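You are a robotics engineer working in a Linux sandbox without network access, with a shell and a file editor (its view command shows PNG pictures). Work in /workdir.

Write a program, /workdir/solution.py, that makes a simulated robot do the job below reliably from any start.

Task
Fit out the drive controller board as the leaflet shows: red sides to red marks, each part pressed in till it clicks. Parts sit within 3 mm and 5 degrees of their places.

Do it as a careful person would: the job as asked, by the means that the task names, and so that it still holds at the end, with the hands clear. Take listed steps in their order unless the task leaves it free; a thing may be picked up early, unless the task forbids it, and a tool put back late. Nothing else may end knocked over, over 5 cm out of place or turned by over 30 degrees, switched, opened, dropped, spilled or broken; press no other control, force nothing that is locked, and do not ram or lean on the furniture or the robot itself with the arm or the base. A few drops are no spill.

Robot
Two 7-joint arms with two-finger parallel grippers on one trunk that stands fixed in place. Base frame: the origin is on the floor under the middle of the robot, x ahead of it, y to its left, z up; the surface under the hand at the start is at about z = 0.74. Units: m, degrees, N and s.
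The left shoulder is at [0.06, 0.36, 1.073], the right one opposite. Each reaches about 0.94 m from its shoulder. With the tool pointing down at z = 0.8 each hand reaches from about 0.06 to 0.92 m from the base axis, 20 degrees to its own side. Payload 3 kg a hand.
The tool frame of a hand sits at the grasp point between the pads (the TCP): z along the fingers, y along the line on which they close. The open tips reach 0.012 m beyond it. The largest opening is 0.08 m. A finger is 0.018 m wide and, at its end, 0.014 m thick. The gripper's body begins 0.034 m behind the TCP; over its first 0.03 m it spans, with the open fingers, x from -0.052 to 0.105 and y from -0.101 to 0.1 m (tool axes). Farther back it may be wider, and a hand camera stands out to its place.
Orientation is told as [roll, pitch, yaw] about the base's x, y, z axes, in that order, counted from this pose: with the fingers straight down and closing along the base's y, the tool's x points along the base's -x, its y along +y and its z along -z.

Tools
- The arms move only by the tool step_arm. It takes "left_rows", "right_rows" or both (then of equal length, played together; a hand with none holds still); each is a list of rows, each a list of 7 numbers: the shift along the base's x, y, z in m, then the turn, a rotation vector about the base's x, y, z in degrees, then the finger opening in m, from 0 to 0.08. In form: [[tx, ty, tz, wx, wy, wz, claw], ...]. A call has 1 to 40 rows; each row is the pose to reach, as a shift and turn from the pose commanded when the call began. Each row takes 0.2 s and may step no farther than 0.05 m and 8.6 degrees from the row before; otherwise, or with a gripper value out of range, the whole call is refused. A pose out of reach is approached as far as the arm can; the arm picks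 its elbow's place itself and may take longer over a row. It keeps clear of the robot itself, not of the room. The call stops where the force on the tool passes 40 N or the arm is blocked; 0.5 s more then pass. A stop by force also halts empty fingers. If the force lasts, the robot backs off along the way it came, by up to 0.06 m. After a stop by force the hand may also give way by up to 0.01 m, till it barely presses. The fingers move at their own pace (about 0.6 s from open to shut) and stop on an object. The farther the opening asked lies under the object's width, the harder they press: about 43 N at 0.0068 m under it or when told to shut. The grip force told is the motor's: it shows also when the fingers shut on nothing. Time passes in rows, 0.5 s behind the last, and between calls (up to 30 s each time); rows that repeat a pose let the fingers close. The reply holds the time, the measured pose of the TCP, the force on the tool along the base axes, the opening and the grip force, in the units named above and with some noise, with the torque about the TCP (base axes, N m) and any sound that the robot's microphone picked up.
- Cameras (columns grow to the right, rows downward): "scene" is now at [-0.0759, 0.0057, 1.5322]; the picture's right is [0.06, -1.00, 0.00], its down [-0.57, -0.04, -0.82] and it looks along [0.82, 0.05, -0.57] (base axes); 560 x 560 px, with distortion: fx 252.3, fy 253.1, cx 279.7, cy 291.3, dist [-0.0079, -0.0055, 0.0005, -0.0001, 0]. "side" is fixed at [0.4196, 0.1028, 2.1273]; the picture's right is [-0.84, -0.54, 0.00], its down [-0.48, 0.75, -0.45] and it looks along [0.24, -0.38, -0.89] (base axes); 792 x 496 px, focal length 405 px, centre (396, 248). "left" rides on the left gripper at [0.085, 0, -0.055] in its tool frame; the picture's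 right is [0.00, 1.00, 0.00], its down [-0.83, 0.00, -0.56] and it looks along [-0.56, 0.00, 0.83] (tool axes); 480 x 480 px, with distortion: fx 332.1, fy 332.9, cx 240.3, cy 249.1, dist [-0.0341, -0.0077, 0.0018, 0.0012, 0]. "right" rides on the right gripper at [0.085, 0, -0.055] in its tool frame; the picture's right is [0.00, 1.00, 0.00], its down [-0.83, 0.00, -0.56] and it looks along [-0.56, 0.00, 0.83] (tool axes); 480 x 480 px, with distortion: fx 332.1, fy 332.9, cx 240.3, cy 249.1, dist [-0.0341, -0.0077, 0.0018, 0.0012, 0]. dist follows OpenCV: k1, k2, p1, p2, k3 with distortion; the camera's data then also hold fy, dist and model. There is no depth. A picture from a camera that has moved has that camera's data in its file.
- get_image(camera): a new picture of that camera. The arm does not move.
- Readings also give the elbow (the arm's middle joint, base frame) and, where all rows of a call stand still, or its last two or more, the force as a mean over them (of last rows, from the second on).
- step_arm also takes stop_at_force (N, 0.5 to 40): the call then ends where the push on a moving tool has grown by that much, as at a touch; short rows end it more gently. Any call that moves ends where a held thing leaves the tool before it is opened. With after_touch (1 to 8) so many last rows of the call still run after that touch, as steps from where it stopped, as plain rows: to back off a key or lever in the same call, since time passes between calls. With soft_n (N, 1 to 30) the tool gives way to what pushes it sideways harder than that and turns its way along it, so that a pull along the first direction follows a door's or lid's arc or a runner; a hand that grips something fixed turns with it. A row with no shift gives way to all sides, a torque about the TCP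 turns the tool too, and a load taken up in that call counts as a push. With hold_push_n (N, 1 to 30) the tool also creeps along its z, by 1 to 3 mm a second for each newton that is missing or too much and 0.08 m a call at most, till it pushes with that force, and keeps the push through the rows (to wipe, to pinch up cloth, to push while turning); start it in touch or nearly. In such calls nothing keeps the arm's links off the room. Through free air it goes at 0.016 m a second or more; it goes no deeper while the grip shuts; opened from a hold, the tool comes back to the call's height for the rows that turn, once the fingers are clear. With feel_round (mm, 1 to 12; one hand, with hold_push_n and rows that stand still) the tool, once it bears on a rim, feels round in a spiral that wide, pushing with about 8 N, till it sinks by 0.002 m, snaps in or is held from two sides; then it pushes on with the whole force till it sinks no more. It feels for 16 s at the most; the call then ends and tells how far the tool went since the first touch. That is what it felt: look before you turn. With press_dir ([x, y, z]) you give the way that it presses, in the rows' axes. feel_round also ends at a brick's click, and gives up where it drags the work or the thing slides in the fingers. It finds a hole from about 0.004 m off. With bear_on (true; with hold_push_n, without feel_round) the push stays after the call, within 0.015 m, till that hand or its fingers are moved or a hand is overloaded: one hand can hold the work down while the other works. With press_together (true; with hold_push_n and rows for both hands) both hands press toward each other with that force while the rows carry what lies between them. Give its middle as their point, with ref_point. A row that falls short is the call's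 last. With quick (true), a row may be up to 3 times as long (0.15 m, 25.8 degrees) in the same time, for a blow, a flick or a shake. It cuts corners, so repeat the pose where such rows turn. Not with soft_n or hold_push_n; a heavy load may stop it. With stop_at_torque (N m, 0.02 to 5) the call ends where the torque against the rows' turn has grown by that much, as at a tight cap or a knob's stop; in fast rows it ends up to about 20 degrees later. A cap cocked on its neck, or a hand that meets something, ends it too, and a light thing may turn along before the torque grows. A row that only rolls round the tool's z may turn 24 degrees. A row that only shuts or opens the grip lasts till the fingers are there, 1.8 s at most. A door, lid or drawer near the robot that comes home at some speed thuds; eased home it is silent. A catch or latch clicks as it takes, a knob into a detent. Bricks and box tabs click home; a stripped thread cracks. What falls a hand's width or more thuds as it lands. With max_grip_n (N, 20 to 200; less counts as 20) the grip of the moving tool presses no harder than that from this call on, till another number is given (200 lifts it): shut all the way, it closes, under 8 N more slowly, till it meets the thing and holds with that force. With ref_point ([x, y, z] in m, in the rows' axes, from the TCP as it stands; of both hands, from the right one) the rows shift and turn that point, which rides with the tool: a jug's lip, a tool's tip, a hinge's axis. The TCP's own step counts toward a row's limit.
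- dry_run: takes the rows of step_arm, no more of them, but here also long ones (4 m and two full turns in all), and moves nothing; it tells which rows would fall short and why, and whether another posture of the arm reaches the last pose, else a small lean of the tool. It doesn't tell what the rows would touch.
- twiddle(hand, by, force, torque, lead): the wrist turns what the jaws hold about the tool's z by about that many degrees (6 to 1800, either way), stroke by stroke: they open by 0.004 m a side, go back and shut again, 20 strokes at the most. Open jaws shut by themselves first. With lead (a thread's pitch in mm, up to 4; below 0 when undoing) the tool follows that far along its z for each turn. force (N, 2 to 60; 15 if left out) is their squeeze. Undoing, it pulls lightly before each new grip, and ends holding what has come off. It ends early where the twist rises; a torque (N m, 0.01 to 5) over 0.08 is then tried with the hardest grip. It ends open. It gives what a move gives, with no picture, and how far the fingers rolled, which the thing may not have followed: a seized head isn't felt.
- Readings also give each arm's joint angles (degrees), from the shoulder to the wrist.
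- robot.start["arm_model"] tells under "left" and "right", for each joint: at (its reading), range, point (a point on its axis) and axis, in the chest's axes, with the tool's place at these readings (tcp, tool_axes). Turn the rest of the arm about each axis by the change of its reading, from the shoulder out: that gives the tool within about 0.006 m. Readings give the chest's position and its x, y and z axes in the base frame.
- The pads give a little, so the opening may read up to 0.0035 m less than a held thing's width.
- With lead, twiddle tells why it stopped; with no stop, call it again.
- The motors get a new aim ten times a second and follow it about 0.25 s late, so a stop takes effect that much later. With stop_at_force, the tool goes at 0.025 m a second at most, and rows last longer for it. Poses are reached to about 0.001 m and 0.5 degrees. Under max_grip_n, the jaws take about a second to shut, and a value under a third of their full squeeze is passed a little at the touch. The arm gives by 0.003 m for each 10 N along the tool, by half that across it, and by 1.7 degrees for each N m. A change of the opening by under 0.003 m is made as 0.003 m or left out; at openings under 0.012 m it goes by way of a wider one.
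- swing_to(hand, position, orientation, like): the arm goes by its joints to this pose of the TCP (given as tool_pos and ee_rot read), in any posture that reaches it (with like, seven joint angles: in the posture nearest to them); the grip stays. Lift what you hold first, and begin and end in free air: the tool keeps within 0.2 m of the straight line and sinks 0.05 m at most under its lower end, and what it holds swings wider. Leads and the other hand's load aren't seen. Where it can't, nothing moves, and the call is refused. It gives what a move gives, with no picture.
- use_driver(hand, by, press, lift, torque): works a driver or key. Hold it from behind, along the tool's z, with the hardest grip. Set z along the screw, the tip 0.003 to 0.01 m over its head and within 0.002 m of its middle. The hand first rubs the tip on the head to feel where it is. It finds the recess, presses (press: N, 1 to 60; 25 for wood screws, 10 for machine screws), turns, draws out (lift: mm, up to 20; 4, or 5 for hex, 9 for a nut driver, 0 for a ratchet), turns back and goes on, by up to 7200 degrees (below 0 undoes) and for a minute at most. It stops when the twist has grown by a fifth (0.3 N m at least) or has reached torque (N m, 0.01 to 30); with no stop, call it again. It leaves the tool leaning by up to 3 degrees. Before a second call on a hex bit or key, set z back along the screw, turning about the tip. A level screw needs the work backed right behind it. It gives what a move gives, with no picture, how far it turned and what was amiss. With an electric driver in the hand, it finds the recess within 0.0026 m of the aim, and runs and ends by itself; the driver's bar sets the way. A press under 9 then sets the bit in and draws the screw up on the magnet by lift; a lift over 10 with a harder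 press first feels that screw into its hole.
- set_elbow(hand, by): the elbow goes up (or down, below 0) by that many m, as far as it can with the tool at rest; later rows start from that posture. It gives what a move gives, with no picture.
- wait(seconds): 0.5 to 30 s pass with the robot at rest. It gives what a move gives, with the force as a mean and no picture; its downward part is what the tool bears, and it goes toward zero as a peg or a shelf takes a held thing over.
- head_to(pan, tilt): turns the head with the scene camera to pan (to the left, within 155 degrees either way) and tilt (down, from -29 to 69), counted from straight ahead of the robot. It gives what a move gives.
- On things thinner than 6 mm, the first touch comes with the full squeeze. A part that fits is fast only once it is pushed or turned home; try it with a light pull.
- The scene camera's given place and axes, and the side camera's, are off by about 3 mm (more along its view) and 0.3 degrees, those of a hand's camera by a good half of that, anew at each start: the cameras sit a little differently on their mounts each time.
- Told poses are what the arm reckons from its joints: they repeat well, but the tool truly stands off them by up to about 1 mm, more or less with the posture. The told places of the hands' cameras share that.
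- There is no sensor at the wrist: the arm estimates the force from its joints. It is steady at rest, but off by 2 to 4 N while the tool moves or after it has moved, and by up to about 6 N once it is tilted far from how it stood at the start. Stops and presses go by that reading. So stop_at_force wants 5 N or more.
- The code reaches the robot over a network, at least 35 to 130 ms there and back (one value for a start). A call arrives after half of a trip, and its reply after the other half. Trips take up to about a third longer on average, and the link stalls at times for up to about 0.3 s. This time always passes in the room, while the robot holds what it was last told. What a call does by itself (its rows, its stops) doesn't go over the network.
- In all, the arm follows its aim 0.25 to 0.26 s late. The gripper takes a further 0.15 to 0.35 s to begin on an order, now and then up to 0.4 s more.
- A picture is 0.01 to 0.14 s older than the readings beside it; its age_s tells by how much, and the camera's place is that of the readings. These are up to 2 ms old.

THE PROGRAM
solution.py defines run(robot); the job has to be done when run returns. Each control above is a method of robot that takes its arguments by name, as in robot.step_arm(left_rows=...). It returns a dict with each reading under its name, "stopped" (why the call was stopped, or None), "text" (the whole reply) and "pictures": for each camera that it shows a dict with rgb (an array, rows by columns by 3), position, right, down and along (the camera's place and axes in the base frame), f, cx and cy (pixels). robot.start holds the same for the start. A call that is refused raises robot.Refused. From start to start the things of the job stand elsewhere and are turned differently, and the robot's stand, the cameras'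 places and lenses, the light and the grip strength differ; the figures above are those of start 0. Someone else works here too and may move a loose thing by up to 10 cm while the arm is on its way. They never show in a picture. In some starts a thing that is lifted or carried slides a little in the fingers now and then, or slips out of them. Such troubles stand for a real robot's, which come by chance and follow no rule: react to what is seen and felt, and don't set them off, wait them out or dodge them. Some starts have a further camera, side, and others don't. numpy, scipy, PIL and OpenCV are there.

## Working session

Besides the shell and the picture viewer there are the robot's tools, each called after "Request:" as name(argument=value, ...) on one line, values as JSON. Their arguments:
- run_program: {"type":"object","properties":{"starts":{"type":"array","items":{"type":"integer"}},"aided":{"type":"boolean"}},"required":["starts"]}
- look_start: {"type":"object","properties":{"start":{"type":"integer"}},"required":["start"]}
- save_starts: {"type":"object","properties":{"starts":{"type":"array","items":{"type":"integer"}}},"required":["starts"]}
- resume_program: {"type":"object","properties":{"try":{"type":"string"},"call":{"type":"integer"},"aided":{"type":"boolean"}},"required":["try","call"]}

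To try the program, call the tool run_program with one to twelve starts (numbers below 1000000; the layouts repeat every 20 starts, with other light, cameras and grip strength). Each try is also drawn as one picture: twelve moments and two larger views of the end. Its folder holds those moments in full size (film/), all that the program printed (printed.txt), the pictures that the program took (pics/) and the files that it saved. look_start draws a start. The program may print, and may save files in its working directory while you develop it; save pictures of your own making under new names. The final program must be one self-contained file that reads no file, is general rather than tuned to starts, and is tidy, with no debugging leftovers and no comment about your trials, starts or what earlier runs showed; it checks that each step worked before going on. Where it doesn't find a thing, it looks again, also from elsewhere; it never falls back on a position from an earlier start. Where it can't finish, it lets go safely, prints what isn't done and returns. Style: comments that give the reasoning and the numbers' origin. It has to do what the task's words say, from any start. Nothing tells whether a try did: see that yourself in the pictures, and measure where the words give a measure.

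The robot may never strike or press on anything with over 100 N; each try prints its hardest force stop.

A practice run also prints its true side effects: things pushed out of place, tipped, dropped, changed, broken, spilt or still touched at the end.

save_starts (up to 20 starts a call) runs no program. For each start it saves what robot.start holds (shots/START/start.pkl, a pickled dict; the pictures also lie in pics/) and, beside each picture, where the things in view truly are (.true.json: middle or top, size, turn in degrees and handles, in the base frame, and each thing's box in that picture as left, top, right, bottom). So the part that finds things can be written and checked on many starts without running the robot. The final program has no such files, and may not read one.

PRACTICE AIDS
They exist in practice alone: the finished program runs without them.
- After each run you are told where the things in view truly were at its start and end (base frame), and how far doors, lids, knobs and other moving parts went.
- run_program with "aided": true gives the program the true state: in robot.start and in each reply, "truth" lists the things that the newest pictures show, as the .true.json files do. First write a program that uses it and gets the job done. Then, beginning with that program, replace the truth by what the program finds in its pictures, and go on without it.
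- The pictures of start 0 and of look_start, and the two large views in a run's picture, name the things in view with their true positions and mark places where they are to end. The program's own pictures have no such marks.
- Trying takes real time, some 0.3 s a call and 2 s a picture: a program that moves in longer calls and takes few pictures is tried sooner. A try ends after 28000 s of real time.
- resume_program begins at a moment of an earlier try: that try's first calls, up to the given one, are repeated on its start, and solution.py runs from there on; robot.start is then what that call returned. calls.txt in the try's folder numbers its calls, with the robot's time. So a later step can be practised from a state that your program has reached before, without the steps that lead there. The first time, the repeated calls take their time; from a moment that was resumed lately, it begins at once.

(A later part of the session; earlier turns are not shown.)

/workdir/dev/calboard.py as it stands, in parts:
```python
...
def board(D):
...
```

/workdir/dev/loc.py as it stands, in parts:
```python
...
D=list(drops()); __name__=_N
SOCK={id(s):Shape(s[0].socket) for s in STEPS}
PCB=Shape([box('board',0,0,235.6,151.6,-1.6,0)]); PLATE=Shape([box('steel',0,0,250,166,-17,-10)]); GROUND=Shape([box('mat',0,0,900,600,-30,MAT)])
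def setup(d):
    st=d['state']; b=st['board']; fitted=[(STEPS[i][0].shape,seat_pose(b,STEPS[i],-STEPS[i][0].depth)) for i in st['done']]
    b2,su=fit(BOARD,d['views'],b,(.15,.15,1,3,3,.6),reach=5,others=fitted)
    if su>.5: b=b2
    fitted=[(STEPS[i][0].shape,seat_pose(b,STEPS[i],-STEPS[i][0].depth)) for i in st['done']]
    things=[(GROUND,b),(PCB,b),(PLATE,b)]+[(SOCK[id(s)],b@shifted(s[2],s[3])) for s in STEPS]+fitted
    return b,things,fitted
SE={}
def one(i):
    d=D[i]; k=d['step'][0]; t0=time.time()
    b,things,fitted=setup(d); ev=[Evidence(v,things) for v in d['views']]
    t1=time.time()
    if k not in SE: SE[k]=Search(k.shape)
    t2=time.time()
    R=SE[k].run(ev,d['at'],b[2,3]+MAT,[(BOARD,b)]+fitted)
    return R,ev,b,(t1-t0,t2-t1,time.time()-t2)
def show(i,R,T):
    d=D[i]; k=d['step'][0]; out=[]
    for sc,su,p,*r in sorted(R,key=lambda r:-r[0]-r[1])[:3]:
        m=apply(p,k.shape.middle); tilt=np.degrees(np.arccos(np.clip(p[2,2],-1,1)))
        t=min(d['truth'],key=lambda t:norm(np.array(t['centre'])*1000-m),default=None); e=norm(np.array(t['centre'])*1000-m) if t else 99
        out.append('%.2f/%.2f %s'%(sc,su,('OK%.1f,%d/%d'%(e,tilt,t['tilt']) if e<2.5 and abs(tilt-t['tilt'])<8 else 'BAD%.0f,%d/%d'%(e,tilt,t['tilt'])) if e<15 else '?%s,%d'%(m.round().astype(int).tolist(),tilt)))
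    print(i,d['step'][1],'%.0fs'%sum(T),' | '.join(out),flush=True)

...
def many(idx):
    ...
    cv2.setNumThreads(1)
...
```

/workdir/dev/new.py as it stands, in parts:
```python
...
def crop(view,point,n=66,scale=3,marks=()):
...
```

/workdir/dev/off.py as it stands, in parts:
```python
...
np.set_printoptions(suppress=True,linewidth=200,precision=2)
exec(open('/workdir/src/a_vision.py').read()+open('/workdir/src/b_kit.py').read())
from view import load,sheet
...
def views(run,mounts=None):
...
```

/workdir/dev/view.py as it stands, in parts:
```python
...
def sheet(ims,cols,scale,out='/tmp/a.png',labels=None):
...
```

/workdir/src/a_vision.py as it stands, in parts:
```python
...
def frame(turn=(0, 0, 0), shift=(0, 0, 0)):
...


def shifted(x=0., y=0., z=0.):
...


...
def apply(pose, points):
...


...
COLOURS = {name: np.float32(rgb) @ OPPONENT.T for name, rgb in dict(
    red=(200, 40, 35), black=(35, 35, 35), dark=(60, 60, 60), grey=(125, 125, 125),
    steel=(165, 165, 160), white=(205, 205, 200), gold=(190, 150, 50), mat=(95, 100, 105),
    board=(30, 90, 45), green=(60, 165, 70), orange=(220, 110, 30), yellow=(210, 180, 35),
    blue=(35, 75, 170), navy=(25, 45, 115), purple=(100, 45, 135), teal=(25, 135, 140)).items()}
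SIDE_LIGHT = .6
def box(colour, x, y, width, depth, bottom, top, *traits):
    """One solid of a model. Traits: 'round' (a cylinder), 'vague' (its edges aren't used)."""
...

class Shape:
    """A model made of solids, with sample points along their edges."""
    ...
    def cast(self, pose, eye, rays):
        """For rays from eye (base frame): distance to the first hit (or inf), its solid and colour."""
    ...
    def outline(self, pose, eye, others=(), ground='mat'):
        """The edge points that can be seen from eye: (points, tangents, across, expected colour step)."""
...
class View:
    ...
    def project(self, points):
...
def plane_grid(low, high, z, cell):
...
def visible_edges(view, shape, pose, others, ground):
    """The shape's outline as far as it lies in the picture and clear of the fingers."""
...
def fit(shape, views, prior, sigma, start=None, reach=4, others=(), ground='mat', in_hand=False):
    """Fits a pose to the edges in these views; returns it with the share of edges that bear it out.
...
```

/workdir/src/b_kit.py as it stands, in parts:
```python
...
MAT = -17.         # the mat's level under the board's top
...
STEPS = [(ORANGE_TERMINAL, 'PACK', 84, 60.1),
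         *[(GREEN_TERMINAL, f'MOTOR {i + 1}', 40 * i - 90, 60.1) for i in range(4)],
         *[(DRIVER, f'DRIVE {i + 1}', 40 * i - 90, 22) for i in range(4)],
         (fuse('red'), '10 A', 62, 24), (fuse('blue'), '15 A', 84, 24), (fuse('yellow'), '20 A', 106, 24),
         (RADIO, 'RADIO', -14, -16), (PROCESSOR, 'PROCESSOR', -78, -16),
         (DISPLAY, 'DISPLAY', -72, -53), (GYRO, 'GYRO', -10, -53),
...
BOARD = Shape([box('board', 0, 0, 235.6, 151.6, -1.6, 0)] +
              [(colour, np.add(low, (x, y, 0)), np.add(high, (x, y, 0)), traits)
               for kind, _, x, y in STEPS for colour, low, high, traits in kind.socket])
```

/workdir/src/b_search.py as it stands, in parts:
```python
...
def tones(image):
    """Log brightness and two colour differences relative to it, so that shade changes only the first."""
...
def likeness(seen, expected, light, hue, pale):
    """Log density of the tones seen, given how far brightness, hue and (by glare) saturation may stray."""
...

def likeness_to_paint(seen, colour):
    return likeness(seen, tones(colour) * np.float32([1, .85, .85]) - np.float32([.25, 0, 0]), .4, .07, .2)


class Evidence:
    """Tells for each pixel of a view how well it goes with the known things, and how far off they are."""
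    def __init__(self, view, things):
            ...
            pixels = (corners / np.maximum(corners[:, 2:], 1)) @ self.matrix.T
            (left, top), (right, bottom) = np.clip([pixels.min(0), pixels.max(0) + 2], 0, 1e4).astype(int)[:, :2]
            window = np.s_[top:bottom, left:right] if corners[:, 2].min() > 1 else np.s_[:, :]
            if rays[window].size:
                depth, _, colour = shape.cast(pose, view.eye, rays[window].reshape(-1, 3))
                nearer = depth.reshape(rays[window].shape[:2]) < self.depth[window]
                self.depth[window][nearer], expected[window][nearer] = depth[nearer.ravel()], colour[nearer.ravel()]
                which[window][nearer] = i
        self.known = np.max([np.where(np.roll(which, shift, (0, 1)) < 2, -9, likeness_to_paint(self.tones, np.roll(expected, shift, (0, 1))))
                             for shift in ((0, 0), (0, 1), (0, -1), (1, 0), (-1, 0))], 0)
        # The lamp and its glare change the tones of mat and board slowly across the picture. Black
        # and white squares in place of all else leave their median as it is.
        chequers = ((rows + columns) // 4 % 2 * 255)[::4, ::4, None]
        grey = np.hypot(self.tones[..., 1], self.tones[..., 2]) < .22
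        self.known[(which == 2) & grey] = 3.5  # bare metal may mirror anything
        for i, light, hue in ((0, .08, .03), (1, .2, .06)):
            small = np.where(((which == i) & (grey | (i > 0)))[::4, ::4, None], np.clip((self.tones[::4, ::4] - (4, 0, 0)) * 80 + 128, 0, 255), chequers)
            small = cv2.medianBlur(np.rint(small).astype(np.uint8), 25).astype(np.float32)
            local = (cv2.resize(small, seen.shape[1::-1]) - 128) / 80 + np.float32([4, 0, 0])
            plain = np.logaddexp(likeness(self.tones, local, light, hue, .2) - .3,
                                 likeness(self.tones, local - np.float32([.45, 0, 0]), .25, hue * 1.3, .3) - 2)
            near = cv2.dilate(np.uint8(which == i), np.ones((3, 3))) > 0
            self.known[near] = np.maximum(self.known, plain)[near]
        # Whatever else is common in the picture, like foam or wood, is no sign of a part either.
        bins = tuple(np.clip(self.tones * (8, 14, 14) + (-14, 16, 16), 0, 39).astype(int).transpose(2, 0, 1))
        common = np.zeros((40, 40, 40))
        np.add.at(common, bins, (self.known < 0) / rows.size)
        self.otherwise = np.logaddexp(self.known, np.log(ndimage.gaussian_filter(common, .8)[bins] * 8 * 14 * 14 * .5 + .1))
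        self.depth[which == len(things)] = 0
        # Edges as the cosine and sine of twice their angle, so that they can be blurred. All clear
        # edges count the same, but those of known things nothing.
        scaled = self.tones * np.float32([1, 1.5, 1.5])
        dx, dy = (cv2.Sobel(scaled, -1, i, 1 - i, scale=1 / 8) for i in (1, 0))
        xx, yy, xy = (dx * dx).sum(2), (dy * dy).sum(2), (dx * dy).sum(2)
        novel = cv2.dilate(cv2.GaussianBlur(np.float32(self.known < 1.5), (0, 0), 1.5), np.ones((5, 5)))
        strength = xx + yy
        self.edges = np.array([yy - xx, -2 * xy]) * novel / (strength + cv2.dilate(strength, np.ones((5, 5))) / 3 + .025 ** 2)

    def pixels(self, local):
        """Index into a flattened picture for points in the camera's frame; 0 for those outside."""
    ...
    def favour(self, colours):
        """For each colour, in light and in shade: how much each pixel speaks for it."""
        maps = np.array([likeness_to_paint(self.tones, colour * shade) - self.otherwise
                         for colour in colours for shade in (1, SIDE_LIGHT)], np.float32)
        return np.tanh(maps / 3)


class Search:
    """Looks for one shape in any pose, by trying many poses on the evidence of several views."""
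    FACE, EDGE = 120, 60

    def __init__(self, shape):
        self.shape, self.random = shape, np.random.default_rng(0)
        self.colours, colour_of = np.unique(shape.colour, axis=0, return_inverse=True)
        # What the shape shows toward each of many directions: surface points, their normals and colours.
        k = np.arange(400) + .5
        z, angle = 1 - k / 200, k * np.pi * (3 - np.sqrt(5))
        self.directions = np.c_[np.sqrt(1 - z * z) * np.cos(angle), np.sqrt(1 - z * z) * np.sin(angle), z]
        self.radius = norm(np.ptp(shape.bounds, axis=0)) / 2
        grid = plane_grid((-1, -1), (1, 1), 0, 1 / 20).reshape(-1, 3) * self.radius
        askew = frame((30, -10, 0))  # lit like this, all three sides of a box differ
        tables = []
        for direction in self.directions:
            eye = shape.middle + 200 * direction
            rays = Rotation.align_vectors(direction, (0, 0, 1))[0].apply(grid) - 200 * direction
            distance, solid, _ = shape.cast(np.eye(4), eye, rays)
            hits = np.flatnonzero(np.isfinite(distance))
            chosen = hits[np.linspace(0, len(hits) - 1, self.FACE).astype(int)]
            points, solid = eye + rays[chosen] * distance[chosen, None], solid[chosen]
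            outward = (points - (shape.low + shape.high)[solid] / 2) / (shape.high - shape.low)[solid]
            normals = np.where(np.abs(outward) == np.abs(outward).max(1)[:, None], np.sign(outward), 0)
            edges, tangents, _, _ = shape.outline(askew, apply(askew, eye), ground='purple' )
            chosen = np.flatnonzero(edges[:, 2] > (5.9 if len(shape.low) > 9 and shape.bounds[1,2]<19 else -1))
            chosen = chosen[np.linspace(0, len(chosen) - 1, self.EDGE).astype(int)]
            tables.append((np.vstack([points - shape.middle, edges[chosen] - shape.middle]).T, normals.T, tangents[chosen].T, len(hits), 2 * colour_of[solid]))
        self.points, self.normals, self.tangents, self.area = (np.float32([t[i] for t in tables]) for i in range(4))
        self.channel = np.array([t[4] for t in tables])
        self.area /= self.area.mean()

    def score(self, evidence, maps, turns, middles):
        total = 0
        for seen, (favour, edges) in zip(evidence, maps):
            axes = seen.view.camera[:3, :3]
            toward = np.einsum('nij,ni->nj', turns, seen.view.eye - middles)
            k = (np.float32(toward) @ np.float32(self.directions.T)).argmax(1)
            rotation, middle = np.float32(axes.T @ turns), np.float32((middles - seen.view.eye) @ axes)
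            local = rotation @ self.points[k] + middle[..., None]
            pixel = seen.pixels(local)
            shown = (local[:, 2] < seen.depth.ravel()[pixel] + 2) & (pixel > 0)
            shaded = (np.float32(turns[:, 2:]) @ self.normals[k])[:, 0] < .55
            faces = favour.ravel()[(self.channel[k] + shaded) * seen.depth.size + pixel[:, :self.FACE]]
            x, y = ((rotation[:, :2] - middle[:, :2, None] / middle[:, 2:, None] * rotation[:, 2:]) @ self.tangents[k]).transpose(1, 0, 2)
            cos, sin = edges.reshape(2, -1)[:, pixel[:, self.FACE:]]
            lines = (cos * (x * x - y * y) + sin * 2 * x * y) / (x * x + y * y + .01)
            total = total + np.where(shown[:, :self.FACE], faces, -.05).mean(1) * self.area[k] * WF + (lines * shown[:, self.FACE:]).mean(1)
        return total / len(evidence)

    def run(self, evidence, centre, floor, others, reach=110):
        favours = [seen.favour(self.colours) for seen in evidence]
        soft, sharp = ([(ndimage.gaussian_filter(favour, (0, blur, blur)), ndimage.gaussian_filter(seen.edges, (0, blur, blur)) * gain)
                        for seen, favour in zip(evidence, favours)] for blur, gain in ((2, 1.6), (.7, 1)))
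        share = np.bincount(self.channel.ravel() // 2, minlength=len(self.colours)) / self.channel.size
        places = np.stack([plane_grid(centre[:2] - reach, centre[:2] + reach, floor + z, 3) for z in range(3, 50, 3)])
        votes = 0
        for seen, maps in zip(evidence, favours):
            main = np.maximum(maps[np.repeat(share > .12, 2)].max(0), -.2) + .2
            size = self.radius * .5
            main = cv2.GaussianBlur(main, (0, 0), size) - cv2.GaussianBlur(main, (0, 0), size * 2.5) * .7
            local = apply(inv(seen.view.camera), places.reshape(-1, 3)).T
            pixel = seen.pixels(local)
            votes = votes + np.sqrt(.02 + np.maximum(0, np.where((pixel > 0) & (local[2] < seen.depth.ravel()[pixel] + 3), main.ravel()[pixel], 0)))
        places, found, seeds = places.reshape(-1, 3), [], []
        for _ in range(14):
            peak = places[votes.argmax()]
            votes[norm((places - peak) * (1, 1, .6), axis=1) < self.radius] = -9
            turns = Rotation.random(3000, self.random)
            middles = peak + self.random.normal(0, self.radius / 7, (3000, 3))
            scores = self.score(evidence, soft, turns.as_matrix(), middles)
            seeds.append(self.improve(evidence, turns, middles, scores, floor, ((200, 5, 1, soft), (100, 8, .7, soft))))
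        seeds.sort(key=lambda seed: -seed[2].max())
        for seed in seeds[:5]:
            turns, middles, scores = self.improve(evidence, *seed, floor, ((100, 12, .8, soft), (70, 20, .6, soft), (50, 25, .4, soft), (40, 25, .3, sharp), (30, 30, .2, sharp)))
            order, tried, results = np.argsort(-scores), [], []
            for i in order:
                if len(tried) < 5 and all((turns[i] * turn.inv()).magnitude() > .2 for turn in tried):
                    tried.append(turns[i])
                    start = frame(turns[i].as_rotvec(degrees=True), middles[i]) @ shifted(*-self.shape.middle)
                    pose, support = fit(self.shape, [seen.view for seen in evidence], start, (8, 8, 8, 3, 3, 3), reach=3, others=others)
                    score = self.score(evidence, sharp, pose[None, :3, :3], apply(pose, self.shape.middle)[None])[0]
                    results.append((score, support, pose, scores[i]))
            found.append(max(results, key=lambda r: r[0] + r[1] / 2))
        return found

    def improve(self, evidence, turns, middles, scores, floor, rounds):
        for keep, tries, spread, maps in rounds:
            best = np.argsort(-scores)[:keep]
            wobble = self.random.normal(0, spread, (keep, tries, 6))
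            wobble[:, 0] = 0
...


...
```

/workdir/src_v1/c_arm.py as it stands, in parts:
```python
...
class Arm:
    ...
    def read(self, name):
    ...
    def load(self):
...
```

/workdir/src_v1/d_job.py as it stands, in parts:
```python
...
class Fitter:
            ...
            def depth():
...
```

```bash
cd /workdir && python - <<'E'
p='src/b_search.py'; s=open(p).read()
s=s.replace('''def likeness_to_paint(seen, colour):
    return likeness(seen, tones(colour) * np.float32([1, .85, .85]) - np.float32([.25, 0, 0]), .4, .07, .2)
''','''def painted(colour):
    """The tones of a model's colour as measured on average: somewhat darker and paler."""
    return tones(colour) * np.float32([1, .85, .85]) - np.float32([.25, 0, 0])


class Relief:
    """The board with what is fitted, on the mat: as models, and as a map of heights with cells of 1 mm."""

    def __init__(self, board, fitted):
        self.board, self.fitted = board, fitted
        self.things = [(shape, board) for shape in (GROUND, BARE_BOARD, BASE_PLATE, *SOCKETS)] + fitted
        self.heights = np.full((300, 200), MAT, np.float32)
        for shape, pose in self.things[1:]:
            place = (inv(board) @ pose)[:3, 3] + (150, 100, 0)
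            for low, high in zip(shape.low + place, shape.high + place):
                cells = self.heights[round(low[0]):round(high[0]), round(low[1]):round(high[1])]
                np.maximum(cells, high[2], out=cells)

    def over(self, points):
        """How high these points lie over what is under them."""
        x, y, z = np.moveaxis(apply(inv(self.board), points), -1, 0)
        return z - self.heights[np.clip(x + 150, 0, 299).astype(int), np.clip(y + 100, 0, 199).astype(int)]
''')
s=s.replace("likeness_to_paint(self.tones, np.roll(expected, shift, (0, 1))))","likeness(self.tones, np.roll(expected, shift, (0, 1)), .4, .07, .2))")
s=s.replace("        self.known = np.max([","        expected = painted(expected)\n        self.known = np.max([")
s=s.replace("for i, light, hue in ((0, .08, .03), (1, .2, .06)):","for i, light, hue in ((1, .2, .06), (0, .08, .03)):")
s=s.replace("        # Whatever else is common","        self.lighting = local - painted(COLOURS['mat'])\n        # Whatever else is common")
a=s.index('        maps = np.array([likeness_to_paint'); b=s.index('class Search')
s=s[:a]+'''        maps = []
        for colour in colours:
            for shade in (1, SIDE_LIGHT):
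                paint = painted(colour * shade)
                like = likeness(self.tones, paint, .4, .07, .2)
                misfit = like - likeness(paint, paint, .4, .07, .2)
                if shade == 1:
                    like = np.logaddexp(like, likeness(self.tones, paint + self.lighting, .1, .04, .2) - .7)
                maps.append(np.maximum(like - self.otherwise, misfit * .7 - .7))
        return np.tanh(np.float32(maps) / 3)


'''+s[b:]
s=s.replace("    def __init__(self, shape):\n        self.shape, self.random = shape,","    def __init__(self, kind):\n        shape = kind.shape\n        self.shape, self.random = shape,")
s=s.replace("        self.area /= self.area.mean()\n","""        self.area /= self.area.mean()
        body = self.points[:, :, :self.FACE].transpose(0, 2, 1).reshape(-1, 3)
        self.body = self.random.choice(body[body[:, 2] + shape.middle[2] > min(kind.depth, 9)], 40)
""")
s=s.replace("        return total / len(evidence)\n","""        sunk = -self.relief.over(self.body @ turns.transpose(0, 2, 1) + middles[:, None])
        sunk = np.where(middles[:, :1] < self.relief.board[0, 3] - 95, sunk - 11, sunk)
        return total / len(evidence) - np.clip(sunk - 1, 0, 3).mean(1) * .6
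""")
s=s.replace("def run(self, evidence, centre, floor, others, reach=110):\n","def run(self, evidence, centre, relief, reach=110):\n        self.relief, floor, others = relief, relief.board[2, 3] + MAT, [(BOARD, relief.board), *relief.fitted]\n")
s=s.replace("        places, found, seeds = places.reshape(-1, 3), [], []\n","        places, found, seeds = places.reshape(-1, 3), [], []\n        votes[relief.over(places) < -1] = -9\n")
s=s.replace("            found.append(max(results, key=lambda r: r[0] + r[1] / 2))\n        return found","""            found += results
        found.sort(key=lambda r: -r[0] - r[1] / 2)
        middles = [apply(r[2], self.shape.middle) for r in found]
        return [r for i, r in enumerate(found) if all(norm(middles[i] - m) > 11 for m in middles[:i])]""")
open(p,'w').write(s)
p='src/b_kit.py'; s=open(p).read()
s+='''SOCKETS = [Shape([(colour, np.add(low, (x, y, 0)), np.add(high, (x, y, 0)), traits) for colour, low, high, traits in kind.socket])
           for kind, _, x, y in STEPS]
BARE_BOARD = Shape([box('board', 0, 0, 235.6, 151.6, -1.6, 0)])
BASE_PLATE = Shape([box('steel', 0, 0, 250, 166, MAT, -10)])
GROUND = Shape([box('mat', 0, 0, 1200, 800, MAT - 11, MAT, 'vague')])
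'''
open(p,'w').write(s)
p='dev/loc.py'; s=open(p).read()
s=s.replace("    things=[(GROUND,b),(PCB,b),(PLATE,b)]+[(SOCK[id(s)],b@shifted(s[2],s[3])) for s in STEPS]+fitted\n    return b,things,fitted","    return Relief(b,fitted)")
s=s.replace("b,things,fitted=setup(d); ev=[Evidence(v,things)","b=setup(d); ev=[Evidence(v,b.things)").replace("Search(k.shape)","Search(k)").replace("b[2,3]+MAT,[(BOARD,b)]+fitted)","b)")
s='\n'.join(l for l in s.split('\n') if not l.startswith(('SOCK=','PCB=')))
s=s.replace("sorted(R,key=lambda r:-r[0]-r[1])[:3]","R[:3]")
open(p,'w').write(s)
E
cat > /tmp/s.py <<'E'
exec(open('/workdir/dev/loc.py').read())
out=many([i for i in range(79) if D[i]['step'][1][:4] in ('RELA','10 A','20 A','DISP','SPEE','GYRO')]+[1,3,21,26,72])
E
time OMP_NUM_THREADS=1 OPENBLAS_NUM_THREADS=1 python /tmp/s.py 2>&1 | cut -c1-150
```

```text
14 DISPLAY 9s 0.54/0.71 ?[640, 100, 758],0 | 0.06/0.22 ?[755, 140, 806],143 | 0.04/0.19 ?[630, 91, 778],100
32 DISPLAY 6s 0.69/0.95 ?[639, 21, 781],47 | 0.08/0.24 ?[758, 100, 799],28 | 0.04/0.22 ?[743, 105, 804],36
43 DISPLAY 11s 0.53/0.64 ?[638, 169, 757],1 | 0.06/0.29 ?[757, 154, 804],145 | 0.07/0.27 ?[750, 105, 810],146
57 DISPLAY 8s 0.60/0.80 ?[642, 165, 758],0 | 0.07/0.30 ?[746, 117, 803],37 | 0.06/0.29 ?[755, 106, 807],142
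67 DISPLAY 10s 0.70/0.85 ?[641, 111, 757],0 | 0.08/0.16 ?[752, 121, 796],143 | 0.04/0.22 ?[760, 134, 802],146
74 DISPLAY 10s 0.07/0.24 ?[694, 189, 766],135 | 0.06/0.14 ?[755, 143, 795],142 | 0.05/0.12 ?[749, 136, 789],27
26 DRIVE 4 8s 0.53/0.87 OK0.6,38/37 | 0.02/0.30 ?[798, -191, 798],88 | 0.00/0.30 ?[792, -182, 802],87
1 MOTOR 1 7s 0.85/0.78 OK1.4,89/90 | 0.60/0.76 OK1.3,5/2
3 MOTOR 3 7s 0.76/0.82 OK0.8,48/53 | 0.76/0.62 OK0.4,91/90 | 0.69/0.58 OK1.0,87/90
21 MOTOR 2 5s 0.99/0.86 OK0.6,89/90 | 0.89/0.69 OK0.9,175/180
15 GYRO 8s 1.01/0.85 ?[677, -197, 757],1 | 0.18/0.48 ?[759, -237, 789],155 | 0.06/0.18 ?[749, -239, 755],43
33 GYRO 5s 0.84/0.78 ?[655, -109, 774],0 | 0.02/0.37 ?[747, -149, 788],141 | 0.10/0.06 ?[596, -10, 751],86
44 GYRO 9s 0.99/0.82 ?[689, -202, 759],1 | 0.20/0.42 ?[766, -230, 791],154 | 0.16/0.18 ?[755, -229, 757],48
58 GYRO 6s 0.30/0.30 ?[586, -159, 754],168 | 0.09/0.22 ?[744, -173, 799],91 | 0.10/0.19 ?[691, 4, 783],59
68 GYRO 8s 0.77/0.85 ?[638, -46, 783],7 | 0.18/0.40 ?[682, 27, 776],17
75 GYRO 8s 0.31/0.77 ?[606, -218, 762],77 | 0.25/0.49 ?[678, -32, 781],40 | 0.00/0.24 ?[764, -199, 787],154
18 SPEED 5s 0.55/0.92 ?[525, -126, 749],0 | 0.24/0.12 ?[689, -100, 787],35
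36 SPEED 4s 0.52/0.98 ?[666, -219, 759],0 | 0.29/0.42 ?[682, -150, 781],75 | 0.10/0.35 ?[652, -109, 775],40
47 SPEED 5s 0.55/0.92 ?[646, -222, 761],86 | 0.18/0.28 ?[752, -231, 766],129 | 0.17/0.27 ?[743, -260, 761],36
61 SPEED 5s 0.88/0.91 ?[663, -201, 760],0 | 0.25/0.71 ?[727, -248, 788],134 | 0.24/0.51 ?[751, -234, 757],133
71 SPEED 5s 0.88/0.95 ?[663, -205, 759],1 | 0.37/0.42 ?[744, -233, 765],133
78 SPEED 5s 0.83/0.97 OK0.8,0/0 | 0.29/0.45 ?[756, -292, 753],42 | 0.25/0.48 ?[756, -230, 753],42
72 RADIO 12s 0.41/0.85 OK0.6,28/29 | 0.14/0.40 ?[781, 53, 788],138 | 0.13/0.38 ?[767, -140, 801],142
9 10 A 5s 0.51/0.62 BAD6,3/180 | 0.43/0.48 ?[676, -142, 779],47 | 0.28/0.37 ?[676, -96, 779],33
27 10 A 5s 0.67/0.77 OK0.5,87/87 | 0.36/0.59 ?[677, -142, 779],42 | 0.35/0.24 ?[750, -139, 786],42
40 10 A 5s 0.57/0.95 OK2.1,90/89 | 0.41/0.59 ?[683, -138, 780],43 | 0.08/0.35 ?[688, -229, 757],45
52 10 A 5s 1.21/0.76 OK1.1,86/87 | 0.30/0.38 ?[678, -143, 779],37 | -0.01/0.20 ?[857, -163, 779],107
62 10 A 6s 0.45/0.66 BAD2,75/88 | 0.33/0.44 ?[675, -140, 778],49 | 0.25/0.38 ?[675, -86, 778],53
16 RELAY 1 5s 0.77/0.90 OK0.9,49/49 | 0.15/0.30 ?[684, -193, 762],97 | 0.00/0.44 ?[681, 16, 785],107
17 RELAY 2 4s 0.30/0.58 BAD8,148/57 | 0.35/0.24 ?[744, -273, 781],119 | 0.18/0.46 ?[816, -332, 762],47
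34 RELAY 1 4s 0.32/0.32 BAD4,94/90 | 0.06/0.29 ?[656, -108, 778],37 | 0.11/0.15 ?[715, -199, 781],132
35 RELAY 2 4s 0.68/0.91 ?[695, -148, 784],94 | 0.26/0.55 OK1.3,89/90
45 RELAY 1 6s 0.29/0.39 ?[825, -205, 765],102 | 0.30/0.31 ?[763, -230, 761],92 | 0.26/0.27 ?[741, -202, 781],119
46 RELAY 2 5s 0.65/0.88 ?[745, -261, 766],89 | 0.25/0.35 ?[822, -203, 767],112
59 RELAY 1 5s 0.78/0.75 OK0.8,22/23 | 0.02/0.50 ?[762, -191, 788],119 | 0.07/0.34 ?[754, -179, 793],60
60 RELAY 2 5s 0.76/0.68 OK1.0,22/22 | 0.35/0.68 BAD9,179/0 | 0.28/0.45 ?[756, -231, 759],91
69 RELAY 1 6s 0.83/0.79 OK1.0,94/96 | 0.13/0.35 ?[787, -190, 784],127
70 RELAY 2 6s 0.28/0.28 ?[744, -267, 780],144 | 0.32/0.09 ?[838, -236, 762],81 | 0.22/0.19 ?[690, -300, 758],92
76 RELAY 1 7s 0.63/0.93 OK1.1,90/90 | 0.29/0.46 ?[756, -228, 760],84 | 0.21/0.16 ?[805, -210, 770],129
77 RELAY 2 6s 0.42/0.77 OK1.3,92/91 | 0.32/0.68 OK1.0,88/90 | 0.31/0.38 ?[752, -232, 759],79
11 20 A 5s 0.63/0.53 OK0.6,87/87 | 0.05/0.43 ?[684, -310, 768],72 | 0.02/0.32 ?[847, -289, 769],128
29 20 A 4s 1.03/0.67 BAD1,77/87 | 0.04/0.37 ?[837, -243, 774],127 | 0.01/0.19 ?[813, -238, 790],125
42 20 A 6s 0.86/0.81 OK1.1,38/38 | 0.09/0.30 ?[836, -206, 789],119 | -0.02/0.44 ?[690, -230, 766],164
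54 20 A 5s 0.97/0.77 BAD7,33/145 | 0.05/0.30 ?[863, -283, 759],135 | -0.01/0.24 ?[850, -294, 770],133
64 20 A 6s 1.20/0.72 OK0.6,80/87 | 0.17/0.12 ?[812, -302, 780],142 | 0.13/0.08 ?[805, -307, 796],126
real	2m29.805s
user	4m41.829s
sys	0m2.563s
```

```bash
cd /workdir && cat >> dev/loc.py <<'E'
def panel(i,R,k=0,at=None,n=50,scale=2.5):
    d=D[i]; kind=d['step'][0]; ims=[]
    for v in d['views']:
        p=R[k][2]; P=visible_edges(v,kind.shape,p,(),'purple')[0]
        ims.append(crop(v,apply(p,kind.shape.middle) if at is None else at,n,3,[(v.project(apply(p,P)),(255,255,0))] if len(P) else []))
    return ims
E
cat > /tmp/s.py <<'E'
exec(open('/workdir/dev/loc.py').read())
out=pickle.load(open('/tmp/loc.pkl','rb')); ims=[];lab=[]
for i,at in ((74,(640,120,758)),(58,None),(17,None),(34,None),(45,(738,-187,768)),(70,(750,-265,768)),(29,None),(64,None),(54,None),(62,None)):
    ims+=panel(i,out[i],0,at); lab+=[i]*3
sheet(ims,6,1,labels=lab)
E
python /tmp/s.py
```

```text
(no output)
```

View /tmp/a.png

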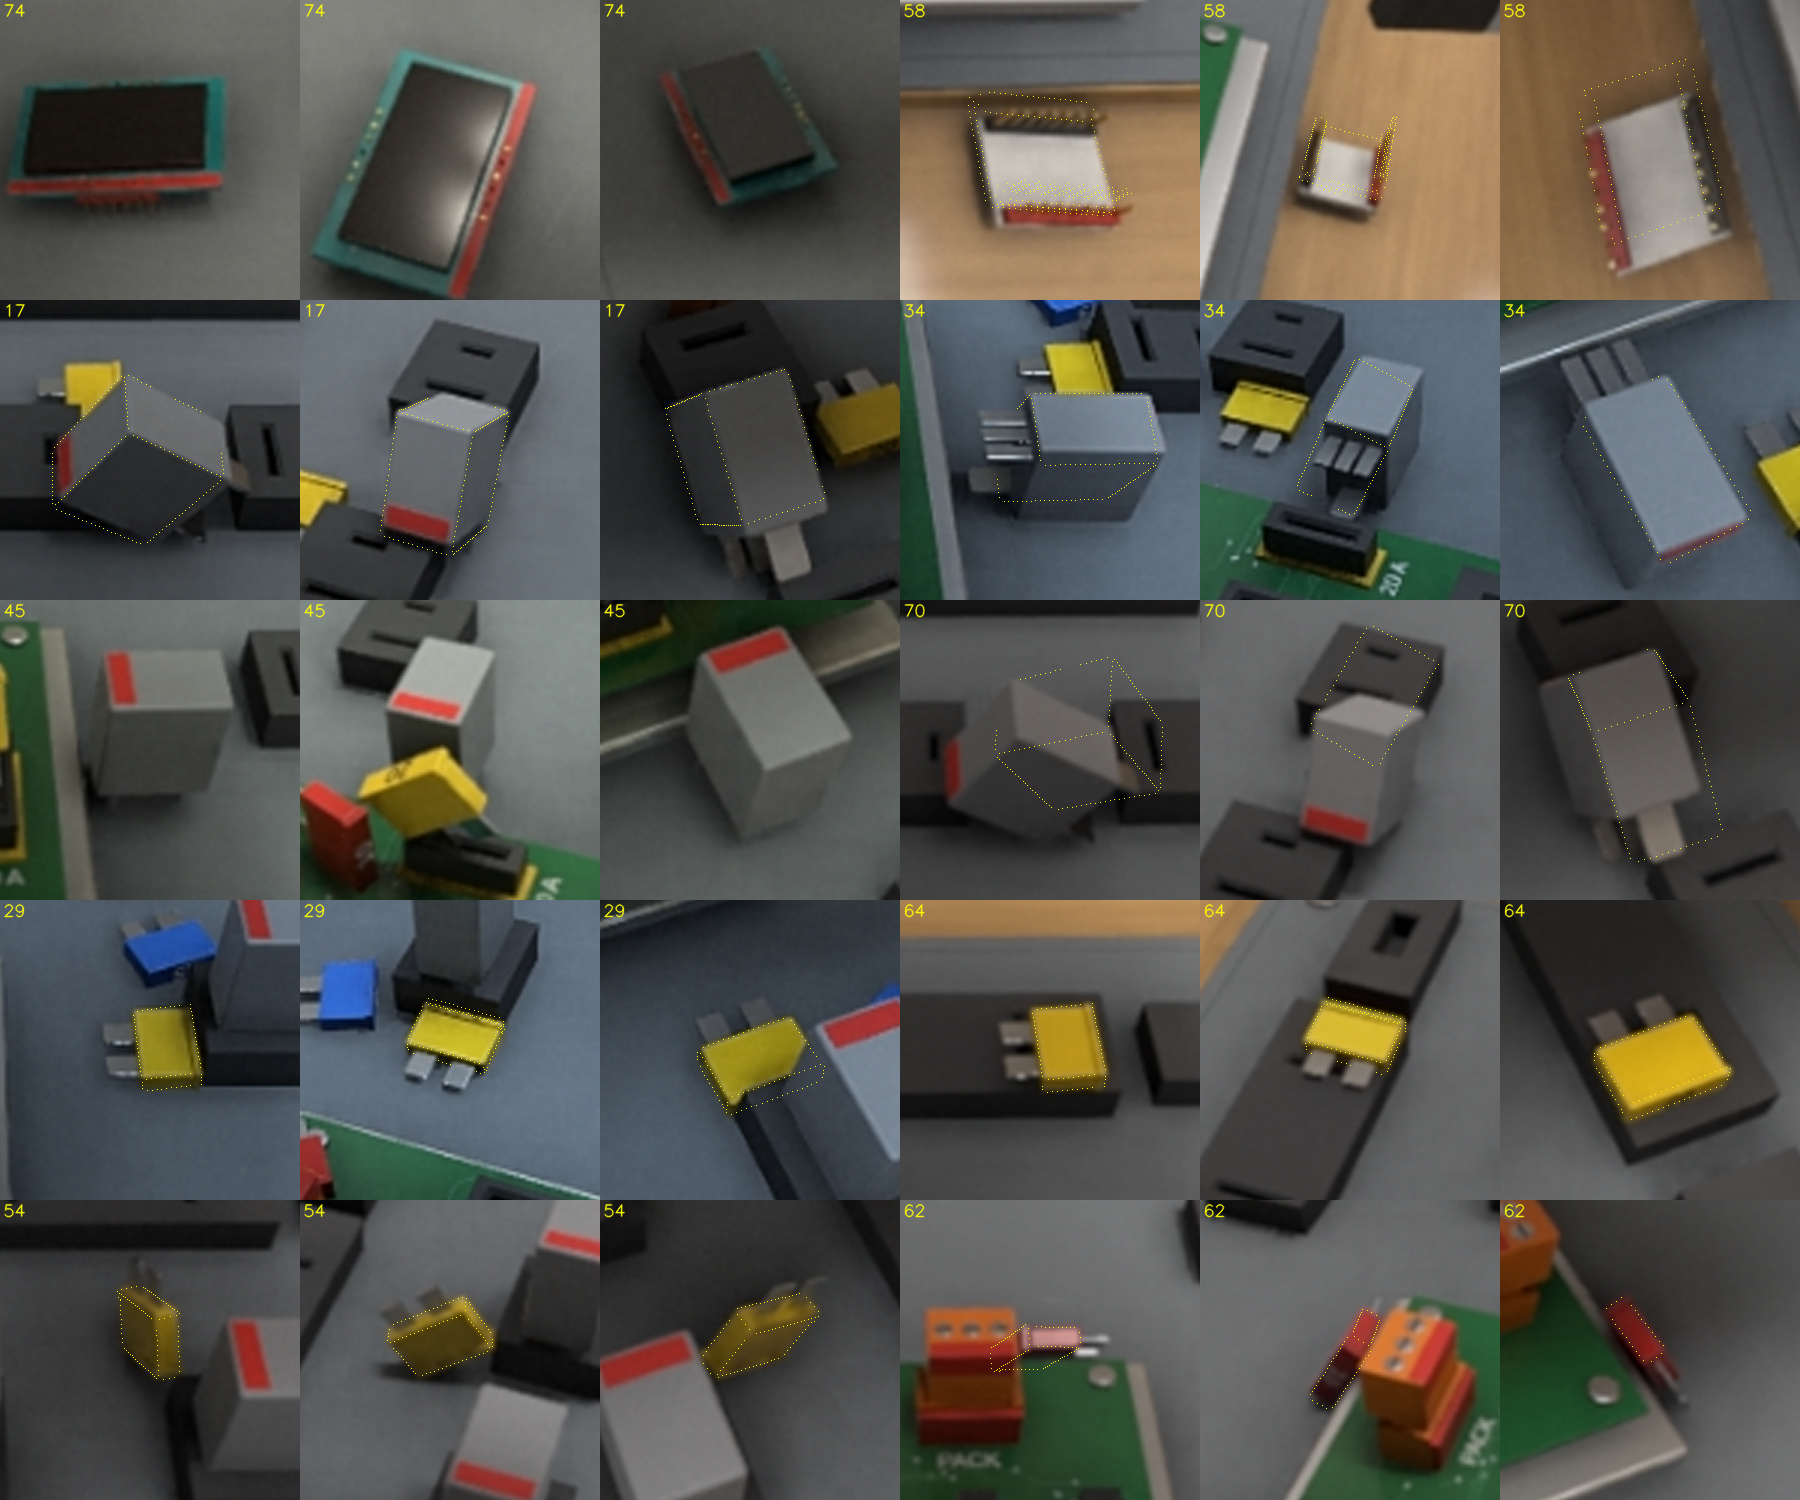

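```bash
cd /workdir && python - <<'E'
p='src/b_search.py'; s=open(p).read()
s=s.replace("        self.depth[which == len(things)] = 0\n","        self.depth[which == len(things)], self.depth[which == 0] = 0, 600\n")
s=s.replace("np.add.at(common, bins, (self.known < 0) / rows.size)","np.add.at(common, bins, (self.known < 0) * (which == 0) / rows.size)")
a=s.index('class Search')
s=s[:a]+'''class Search:
    """Looks for one shape in any pose, by trying many poses on the evidence of several views."""
    FACE, EDGE = 120, 60

    def __init__(self, kind):
        shape = kind.shape
        self.kind, self.shape, self.random = kind, shape, np.random.default_rng(0)
        self.colours, colour_of = np.unique(shape.colour, axis=0, return_inverse=True)
        # What the shape shows toward each of many directions: surface points, their normals and colours.
        k = np.arange(400) + .5
        z, angle = 1 - k / 200, k * np.pi * (3 - np.sqrt(5))
        self.directions = np.c_[np.sqrt(1 - z * z) * np.cos(angle), np.sqrt(1 - z * z) * np.sin(angle), z]
        self.radius = norm(np.ptp(shape.bounds, axis=0)) / 2
        grid = plane_grid((-1, -1), (1, 1), 0, 1 / 22).reshape(-1, 3) * self.radius
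        askew = frame((30, -10, 0))  # lit like this, all three sides of a box differ
        tables = []
        for direction in self.directions:
            eye = shape.middle + 200 * direction
            rays = Rotation.align_vectors(direction, (0, 0, 1))[0].apply(grid) - 200 * direction
            distance, solid, _ = shape.cast(np.eye(4), eye, rays)
            hits = np.flatnonzero(np.isfinite(distance))
            # Small marks tell which way round it lies, so they get more than their share of the points.
            colour = colour_of[solid[hits]]
            share = np.cumsum((np.bincount(colour)[colour] + len(hits) / 12) ** -.6)
            chosen = hits[np.searchsorted(share, np.linspace(0, share[-1], self.FACE))]
            points, solid = eye + rays[chosen] * distance[chosen, None], solid[chosen]
            outward = (points - (shape.low + shape.high)[solid] / 2) / (shape.high - shape.low)[solid]
            normals = np.where(np.abs(outward) == np.abs(outward).max(1)[:, None], np.sign(outward), 0)
            edges, tangents, _, _ = shape.outline(askew, apply(askew, eye), ground='purple' )
            chosen = np.flatnonzero(edges[:, 2] > (5.9 if len(shape.low) > 9 and shape.bounds[1,2]<19 else -1))
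            chosen = chosen[np.linspace(0, len(chosen) - 1, self.EDGE).astype(int)]
            tables.append((np.vstack([points - shape.middle, edges[chosen] - shape.middle]).T, normals.T, tangents[chosen].T, len(hits), 2 * colour_of[solid]))
        self.points, self.normals, self.tangents, self.area = (np.float32([t[i] for t in tables]) for i in range(4))
        self.channel = np.array([t[4] for t in tables])
        self.area /= self.area.mean()
        body = self.points[:, :, :self.FACE].transpose(0, 2, 1).reshape(-1, 3)
        self.body = self.random.choice(body[body[:, 2] + shape.middle[2] > min(kind.depth, 9)], 40)

    def score(self, evidence, maps, turns, middles):
        total = 0
        for seen, (favour, edges) in zip(evidence, maps):
            axes = seen.view.camera[:3, :3]
            toward = np.einsum('nij,ni->nj', turns, seen.view.eye - middles)
            k = (np.float32(toward) @ np.float32(self.directions.T)).argmax(1)
            rotation, middle = np.float32(axes.T @ turns), np.float32((middles - seen.view.eye) @ axes)
            local = rotation @ self.points[k] + middle[..., None]
            pixel = seen.pixels(local)
            shown = (local[:, 2] < seen.depth.ravel()[pixel] + 2) & (pixel > 0)
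            shaded = (np.float32(turns[:, 2:]) @ self.normals[k])[:, 0] < .55
            faces = favour.ravel()[(self.channel[k] + shaded) * seen.depth.size + pixel[:, :self.FACE]]
            x, y = ((rotation[:, :2] - middle[:, :2, None] / middle[:, 2:, None] * rotation[:, 2:]) @ self.tangents[k]).transpose(1, 0, 2)
            cos, sin = edges.reshape(2, -1)[:, pixel[:, self.FACE:]]
            lines = (cos * (x * x - y * y) + sin * 2 * x * y) / (x * x + y * y + .01)
            total = total + np.where(shown[:, :self.FACE], faces, -.05).mean(1) * self.area[k] * WF + (lines * shown[:, self.FACE:]).mean(1)
        sunk = -self.relief.over(self.body @ turns.transpose(0, 2, 1) + middles[:, None])
        sunk = np.where(middles[:, :1] < self.relief.board[0, 3] - 95, sunk - 11, sunk)
        return total / len(evidence) - np.clip(sunk - 1, 0, 3).mean(1) * .6

    def run(self, evidence, centre, relief, reach=110):
        self.relief, floor, others = relief, relief.board[2, 3] + MAT, [(BOARD, relief.board), *relief.fitted]
        favours = [seen.favour(self.colours) for seen in evidence]
        soft, sharp = ([(ndimage.gaussian_filter(favour, (0, blur, blur)), ndimage.gaussian_filter(seen.edges, (0, blur, blur)) * gain)
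                        for seen, favour in zip(evidence, favours)] for blur, gain in ((2, 2.2), (.7, 1.2)))
        share = np.bincount(self.channel.ravel() // 2, minlength=len(self.colours)) / self.channel.size
        places = np.stack([plane_grid(centre[:2] - reach, centre[:2] + reach, floor + z, 3) for z in range(-9, 46, 3)]).reshape(-1, 3)
        places = places[relief.over(places) > np.where(places[:, 0] < relief.board[0, 3] - 95, -12, 0)]
        votes = 0
        for seen, maps in zip(evidence, favours):
            size = self.radius * .55
            blobs = np.maximum(maps.reshape(len(share), 2, *seen.depth.shape).max(1), -.15) + .15
            blobs = cv2.GaussianBlur(np.tensordot(np.float32(share), blobs, 1), (0, 0), size)
            blobs -= cv2.GaussianBlur(blobs, (0, 0), size * 2.5) * .6
            local = apply(inv(seen.view.camera), places).T
            pixel = seen.pixels(local)
            votes = votes + np.log(.03 + np.maximum(0, np.where((pixel > 0) & (local[2] < seen.depth.ravel()[pixel] + 3), blobs.ravel()[pixel], .03)))
        found, seeds = [], []
        for _ in range(14):
            peak = places[votes.argmax()]
            votes[norm((places - peak) * (1, 1, .6), axis=1) < self.radius * .8] = -99
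            resting = Rotation.from_euler('z', self.random.uniform(0, 7, (1500, 1))) * QUARTER_TURNS[self.random.integers(24, size=1500)]
            turns = Rotation.concatenate([resting, Rotation.random(2500, self.random)])
            middles = peak + self.random.normal(0, self.radius / 6, (4000, 3))
            seeds.append(self.improve(evidence, turns, middles, ((4000, 1, 0, soft), (200, 5, 1, soft), (100, 8, .7, soft))))
        seeds.sort(key=lambda seed: -seed[2][0])
        settle = ((100, 12, .8, soft), (70, 20, .6, soft), (50, 25, .4, soft), (30, 30, .3, sharp), (20, 30, .2, sharp))
        pivot = self.body.mean(0)
        for turns, middles, _ in seeds[:6]:
            turns, middles, _ = self.improve(evidence, turns, middles, settle[:3])
            # A box looks much the same turned by quarters, so those turns of the best pose get a chance.
            flipped = turns[0] * QUARTER_TURNS
            middles = np.vstack([middles[:26], *[middles[0] + turns[0].apply(pivot) - flipped.apply(pivot)] * 2])
            turns, middles, scores = self.improve(evidence, Rotation.concatenate([turns[:26], flipped, flipped]), middles, [(74, 20, .7, soft), *settle[1:]])
            tried = []
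            for turn, middle in zip(turns, middles):
                if len(tried) < 4 and all((turn * other.inv()).magnitude() > .2 for other in tried):
                    tried.append(turn)
                    start = frame(turn.as_rotvec(degrees=True), middle) @ shifted(*-self.shape.middle)
                    pose, support = fit(self.shape, [seen.view for seen in evidence], start, (8, 8, 8, 3, 3, 3), reach=3, others=others)
                    score = self.score(evidence, sharp, pose[None, :3, :3], apply(pose, self.shape.middle)[None])[0]
                    found.append((score, support, pose))
        found.sort(key=lambda r: -r[0] - r[1] / 2)
        middles = [apply(r[2], self.shape.middle) for r in found]
        return [r for i, r in enumerate(found) if all(norm(middles[i] - m) > 11 for m in middles[:i])]

    def improve(self, evidence, turns, middles, rounds):
        for keep, tries, spread, maps in rounds:
            keep = min(keep, len(middles))
            wobble = self.random.normal(0, spread, (keep * tries, 6))
            wobble[::tries] = 0
            each = np.repeat(np.arange(keep), tries)
            turns = Rotation.from_rotvec(wobble[:, :3] * 14, degrees=True) * turns[each]
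            middles = middles[each] + wobble[:, 3:] * 2
            scores = self.score(evidence, maps, turns.as_matrix(), middles)
            best = scores.reshape(keep, tries).argmax(1) + np.arange(keep) * tries
            best = best[np.argsort(-scores[best])]
            turns, middles, scores = turns[best], middles[best], scores[best]
        return turns, middles, scores


WF = .8
QUARTER_TURNS = Rotation.create_group('O')
'''
open(p,'w').write(s)
E
cat > /tmp/s.py <<'E'
exec(open('/workdir/dev/loc.py').read())
out=many([i for i in range(79) if D[i]['step'][1][:4] in ('RELA','10 A','20 A')]+[1,3,21,26,72,74,14,58,75,18,47,31,39,48])
E
time OMP_NUM_THREADS=1 OPENBLAS_NUM_THREADS=1 python /tmp/s.py 2>&1 | cut -c1-130
```

```text
74 DISPLAY 13s 0.66/0.74 ?[641, 125, 758],1 | 0.14/0.29 ?[692, 181, 763],121 | 0.10/0.15 ?[750, 162, 808],143
14 DISPLAY 6s 0.70/0.72 ?[640, 100, 758],0 | 0.14/0.31 ?[687, 27, 774],11 | 0.14/0.20 ?[757, 143, 804],141
26 DRIVE 4 9s 0.62/0.89 OK0.5,37/37 | 0.06/0.38 ?[793, -203, 799],153 | 0.04/0.37 ?[794, -192, 792],37
39 DRIVE 3 7s 0.70/0.58 OK0.8,0/0 | 0.67/0.61 OK0.9,2/0 | 0.58/0.56 OK0.8,109/110
48 DRIVE 1 8s 0.75/0.70 OK1.2,0/0 | 0.57/0.75 OK1.3,1/0 | 0.62/0.63 OK0.4,27/30
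1 MOTOR 1 8s 0.82/0.79 OK1.4,89/90 | 0.63/0.76 OK0.5,1/2
3 MOTOR 3 7s 0.86/0.74 OK0.8,50/53 | 0.76/0.66 OK0.4,90/90 | 0.60/0.60 OK0.9,88/90
21 MOTOR 2 6s 1.12/0.86 OK0.6,89/90 | 0.93/0.75 OK1.0,178/180
58 GYRO 10s 0.73/0.65 ?[585, -162, 746],170 | 0.15/0.17 ?[691, 5, 782],62 | 0.05/0.16 ?[668, 19, 784],121
75 GYRO 9s 0.37/0.76 ?[606, -218, 762],77 | 0.38/0.49 ?[678, -32, 781],39
18 SPEED 6s 0.74/0.93 ?[525, -126, 749],0 | 0.42/0.08 ?[690, -101, 788],43
47 SPEED 5s 0.63/0.92 ?[646, -222, 761],88 | 0.34/0.35 ?[691, -199, 755],15 | 0.31/0.29 ?[753, -230, 765],129
31 PROCESSOR 11s 0.76/0.63 OK0.4,177/177 | 0.07/0.39 ?[762, 82, 773],49 | 0.06/0.35 ?[771, 94, 764],45
72 RADIO 13s 0.74/0.85 OK0.7,28/29 | 0.22/0.59 ?[787, 73, 778],44 | 0.20/0.41 ?[777, 64, 786],45
9 10 A 5s 0.58/0.66 BAD7,1/180 | 0.45/0.42 ?[676, -142, 779],50 | 0.25/0.48 ?[676, -96, 779],34
27 10 A 4s 0.71/0.79 OK0.6,85/87 | 0.43/0.59 ?[676, -142, 779],43 | 0.28/0.41 ?[676, -96, 778],28
40 10 A 6s 0.62/0.95 OK2.1,90/89 | 0.41/0.61 ?[683, -138, 780],43 | 0.23/0.51 ?[682, -92, 781],32
52 10 A 6s 1.25/0.76 OK1.2,87/87 | 0.35/0.40 ?[678, -143, 779],38 | 0.31/0.35 ?[677, -89, 780],58
62 10 A 7s 0.59/0.82 OK0.5,88/88 | 0.39/0.55 ?[677, -140, 779],45 | 0.29/0.39 ?[676, -94, 779],31
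16 RELAY 1 6s 0.93/0.91 OK0.9,49/49
17 RELAY 2 6s 0.62/0.70 OK0.8,58/57 | 0.26/0.16 ?[841, -242, 764],100 | 0.18/0.27 ?[815, -330, 766],113
34 RELAY 1 5s 0.44/0.88 OK0.3,89/90 | 0.20/0.30 ?[657, -103, 785],140
35 RELAY 2 5s 0.88/0.91 ?[695, -148, 784],95 | 0.29/0.33 BAD4,94/90
45 RELAY 1 6s 0.36/0.31 BAD14,41/0 | 0.32/0.38 ?[826, -196, 763],95 | 0.33/0.33 ?[763, -221, 760],87
46 RELAY 2 6s 0.72/0.88 ?[745, -261, 766],89 | 0.24/0.21 ?[693, -296, 759],93
59 RELAY 1 6s 0.94/0.75 OK0.7,22/23 | 0.11/0.24 ?[757, -180, 793],78 | 0.11/0.19 ?[766, -194, 784],78
60 RELAY 2 6s 0.89/0.68 OK1.0,22/22 | 0.42/0.68 BAD9,179/0 | 0.52/0.39 BAD7,20/0
69 RELAY 1 7s 1.03/0.79 OK1.0,94/96
70 RELAY 2 6s 0.59/0.68 ?[746, -265, 766],58 | 0.39/0.00 ?[838, -237, 766],105 | 0.26/0.21 ?[684, -301, 758],97
76 RELAY 1 7s 0.69/0.90 OK1.0,89/90 | 0.36/0.42 ?[755, -228, 761],96
77 RELAY 2 7s 0.48/0.78 OK1.3,92/91 | 0.34/0.68 OK1.0,88/90 | 0.43/0.49 ?[756, -232, 759],91
11 20 A 5s 0.71/0.53 OK0.6,86/87 | 0.18/0.38 ?[687, -237, 757],76 | 0.25/0.23 ?[862, -205, 770],130
29 20 A 5s 1.07/0.67 BAD1,77/87 | 0.12/0.23 ?[829, -234, 779],123
42 20 A 5s 0.87/0.80 OK1.1,38/38 | 0.23/0.46 ?[696, -231, 760],68
54 20 A 6s 0.98/0.78 BAD7,33/145 | 0.17/0.25 ?[688, -235, 760],105
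64 20 A 7s 1.25/0.76 OK0.2,89/87
real	2m14.818s
user	4m4.701s
sys	0m3.050s
```

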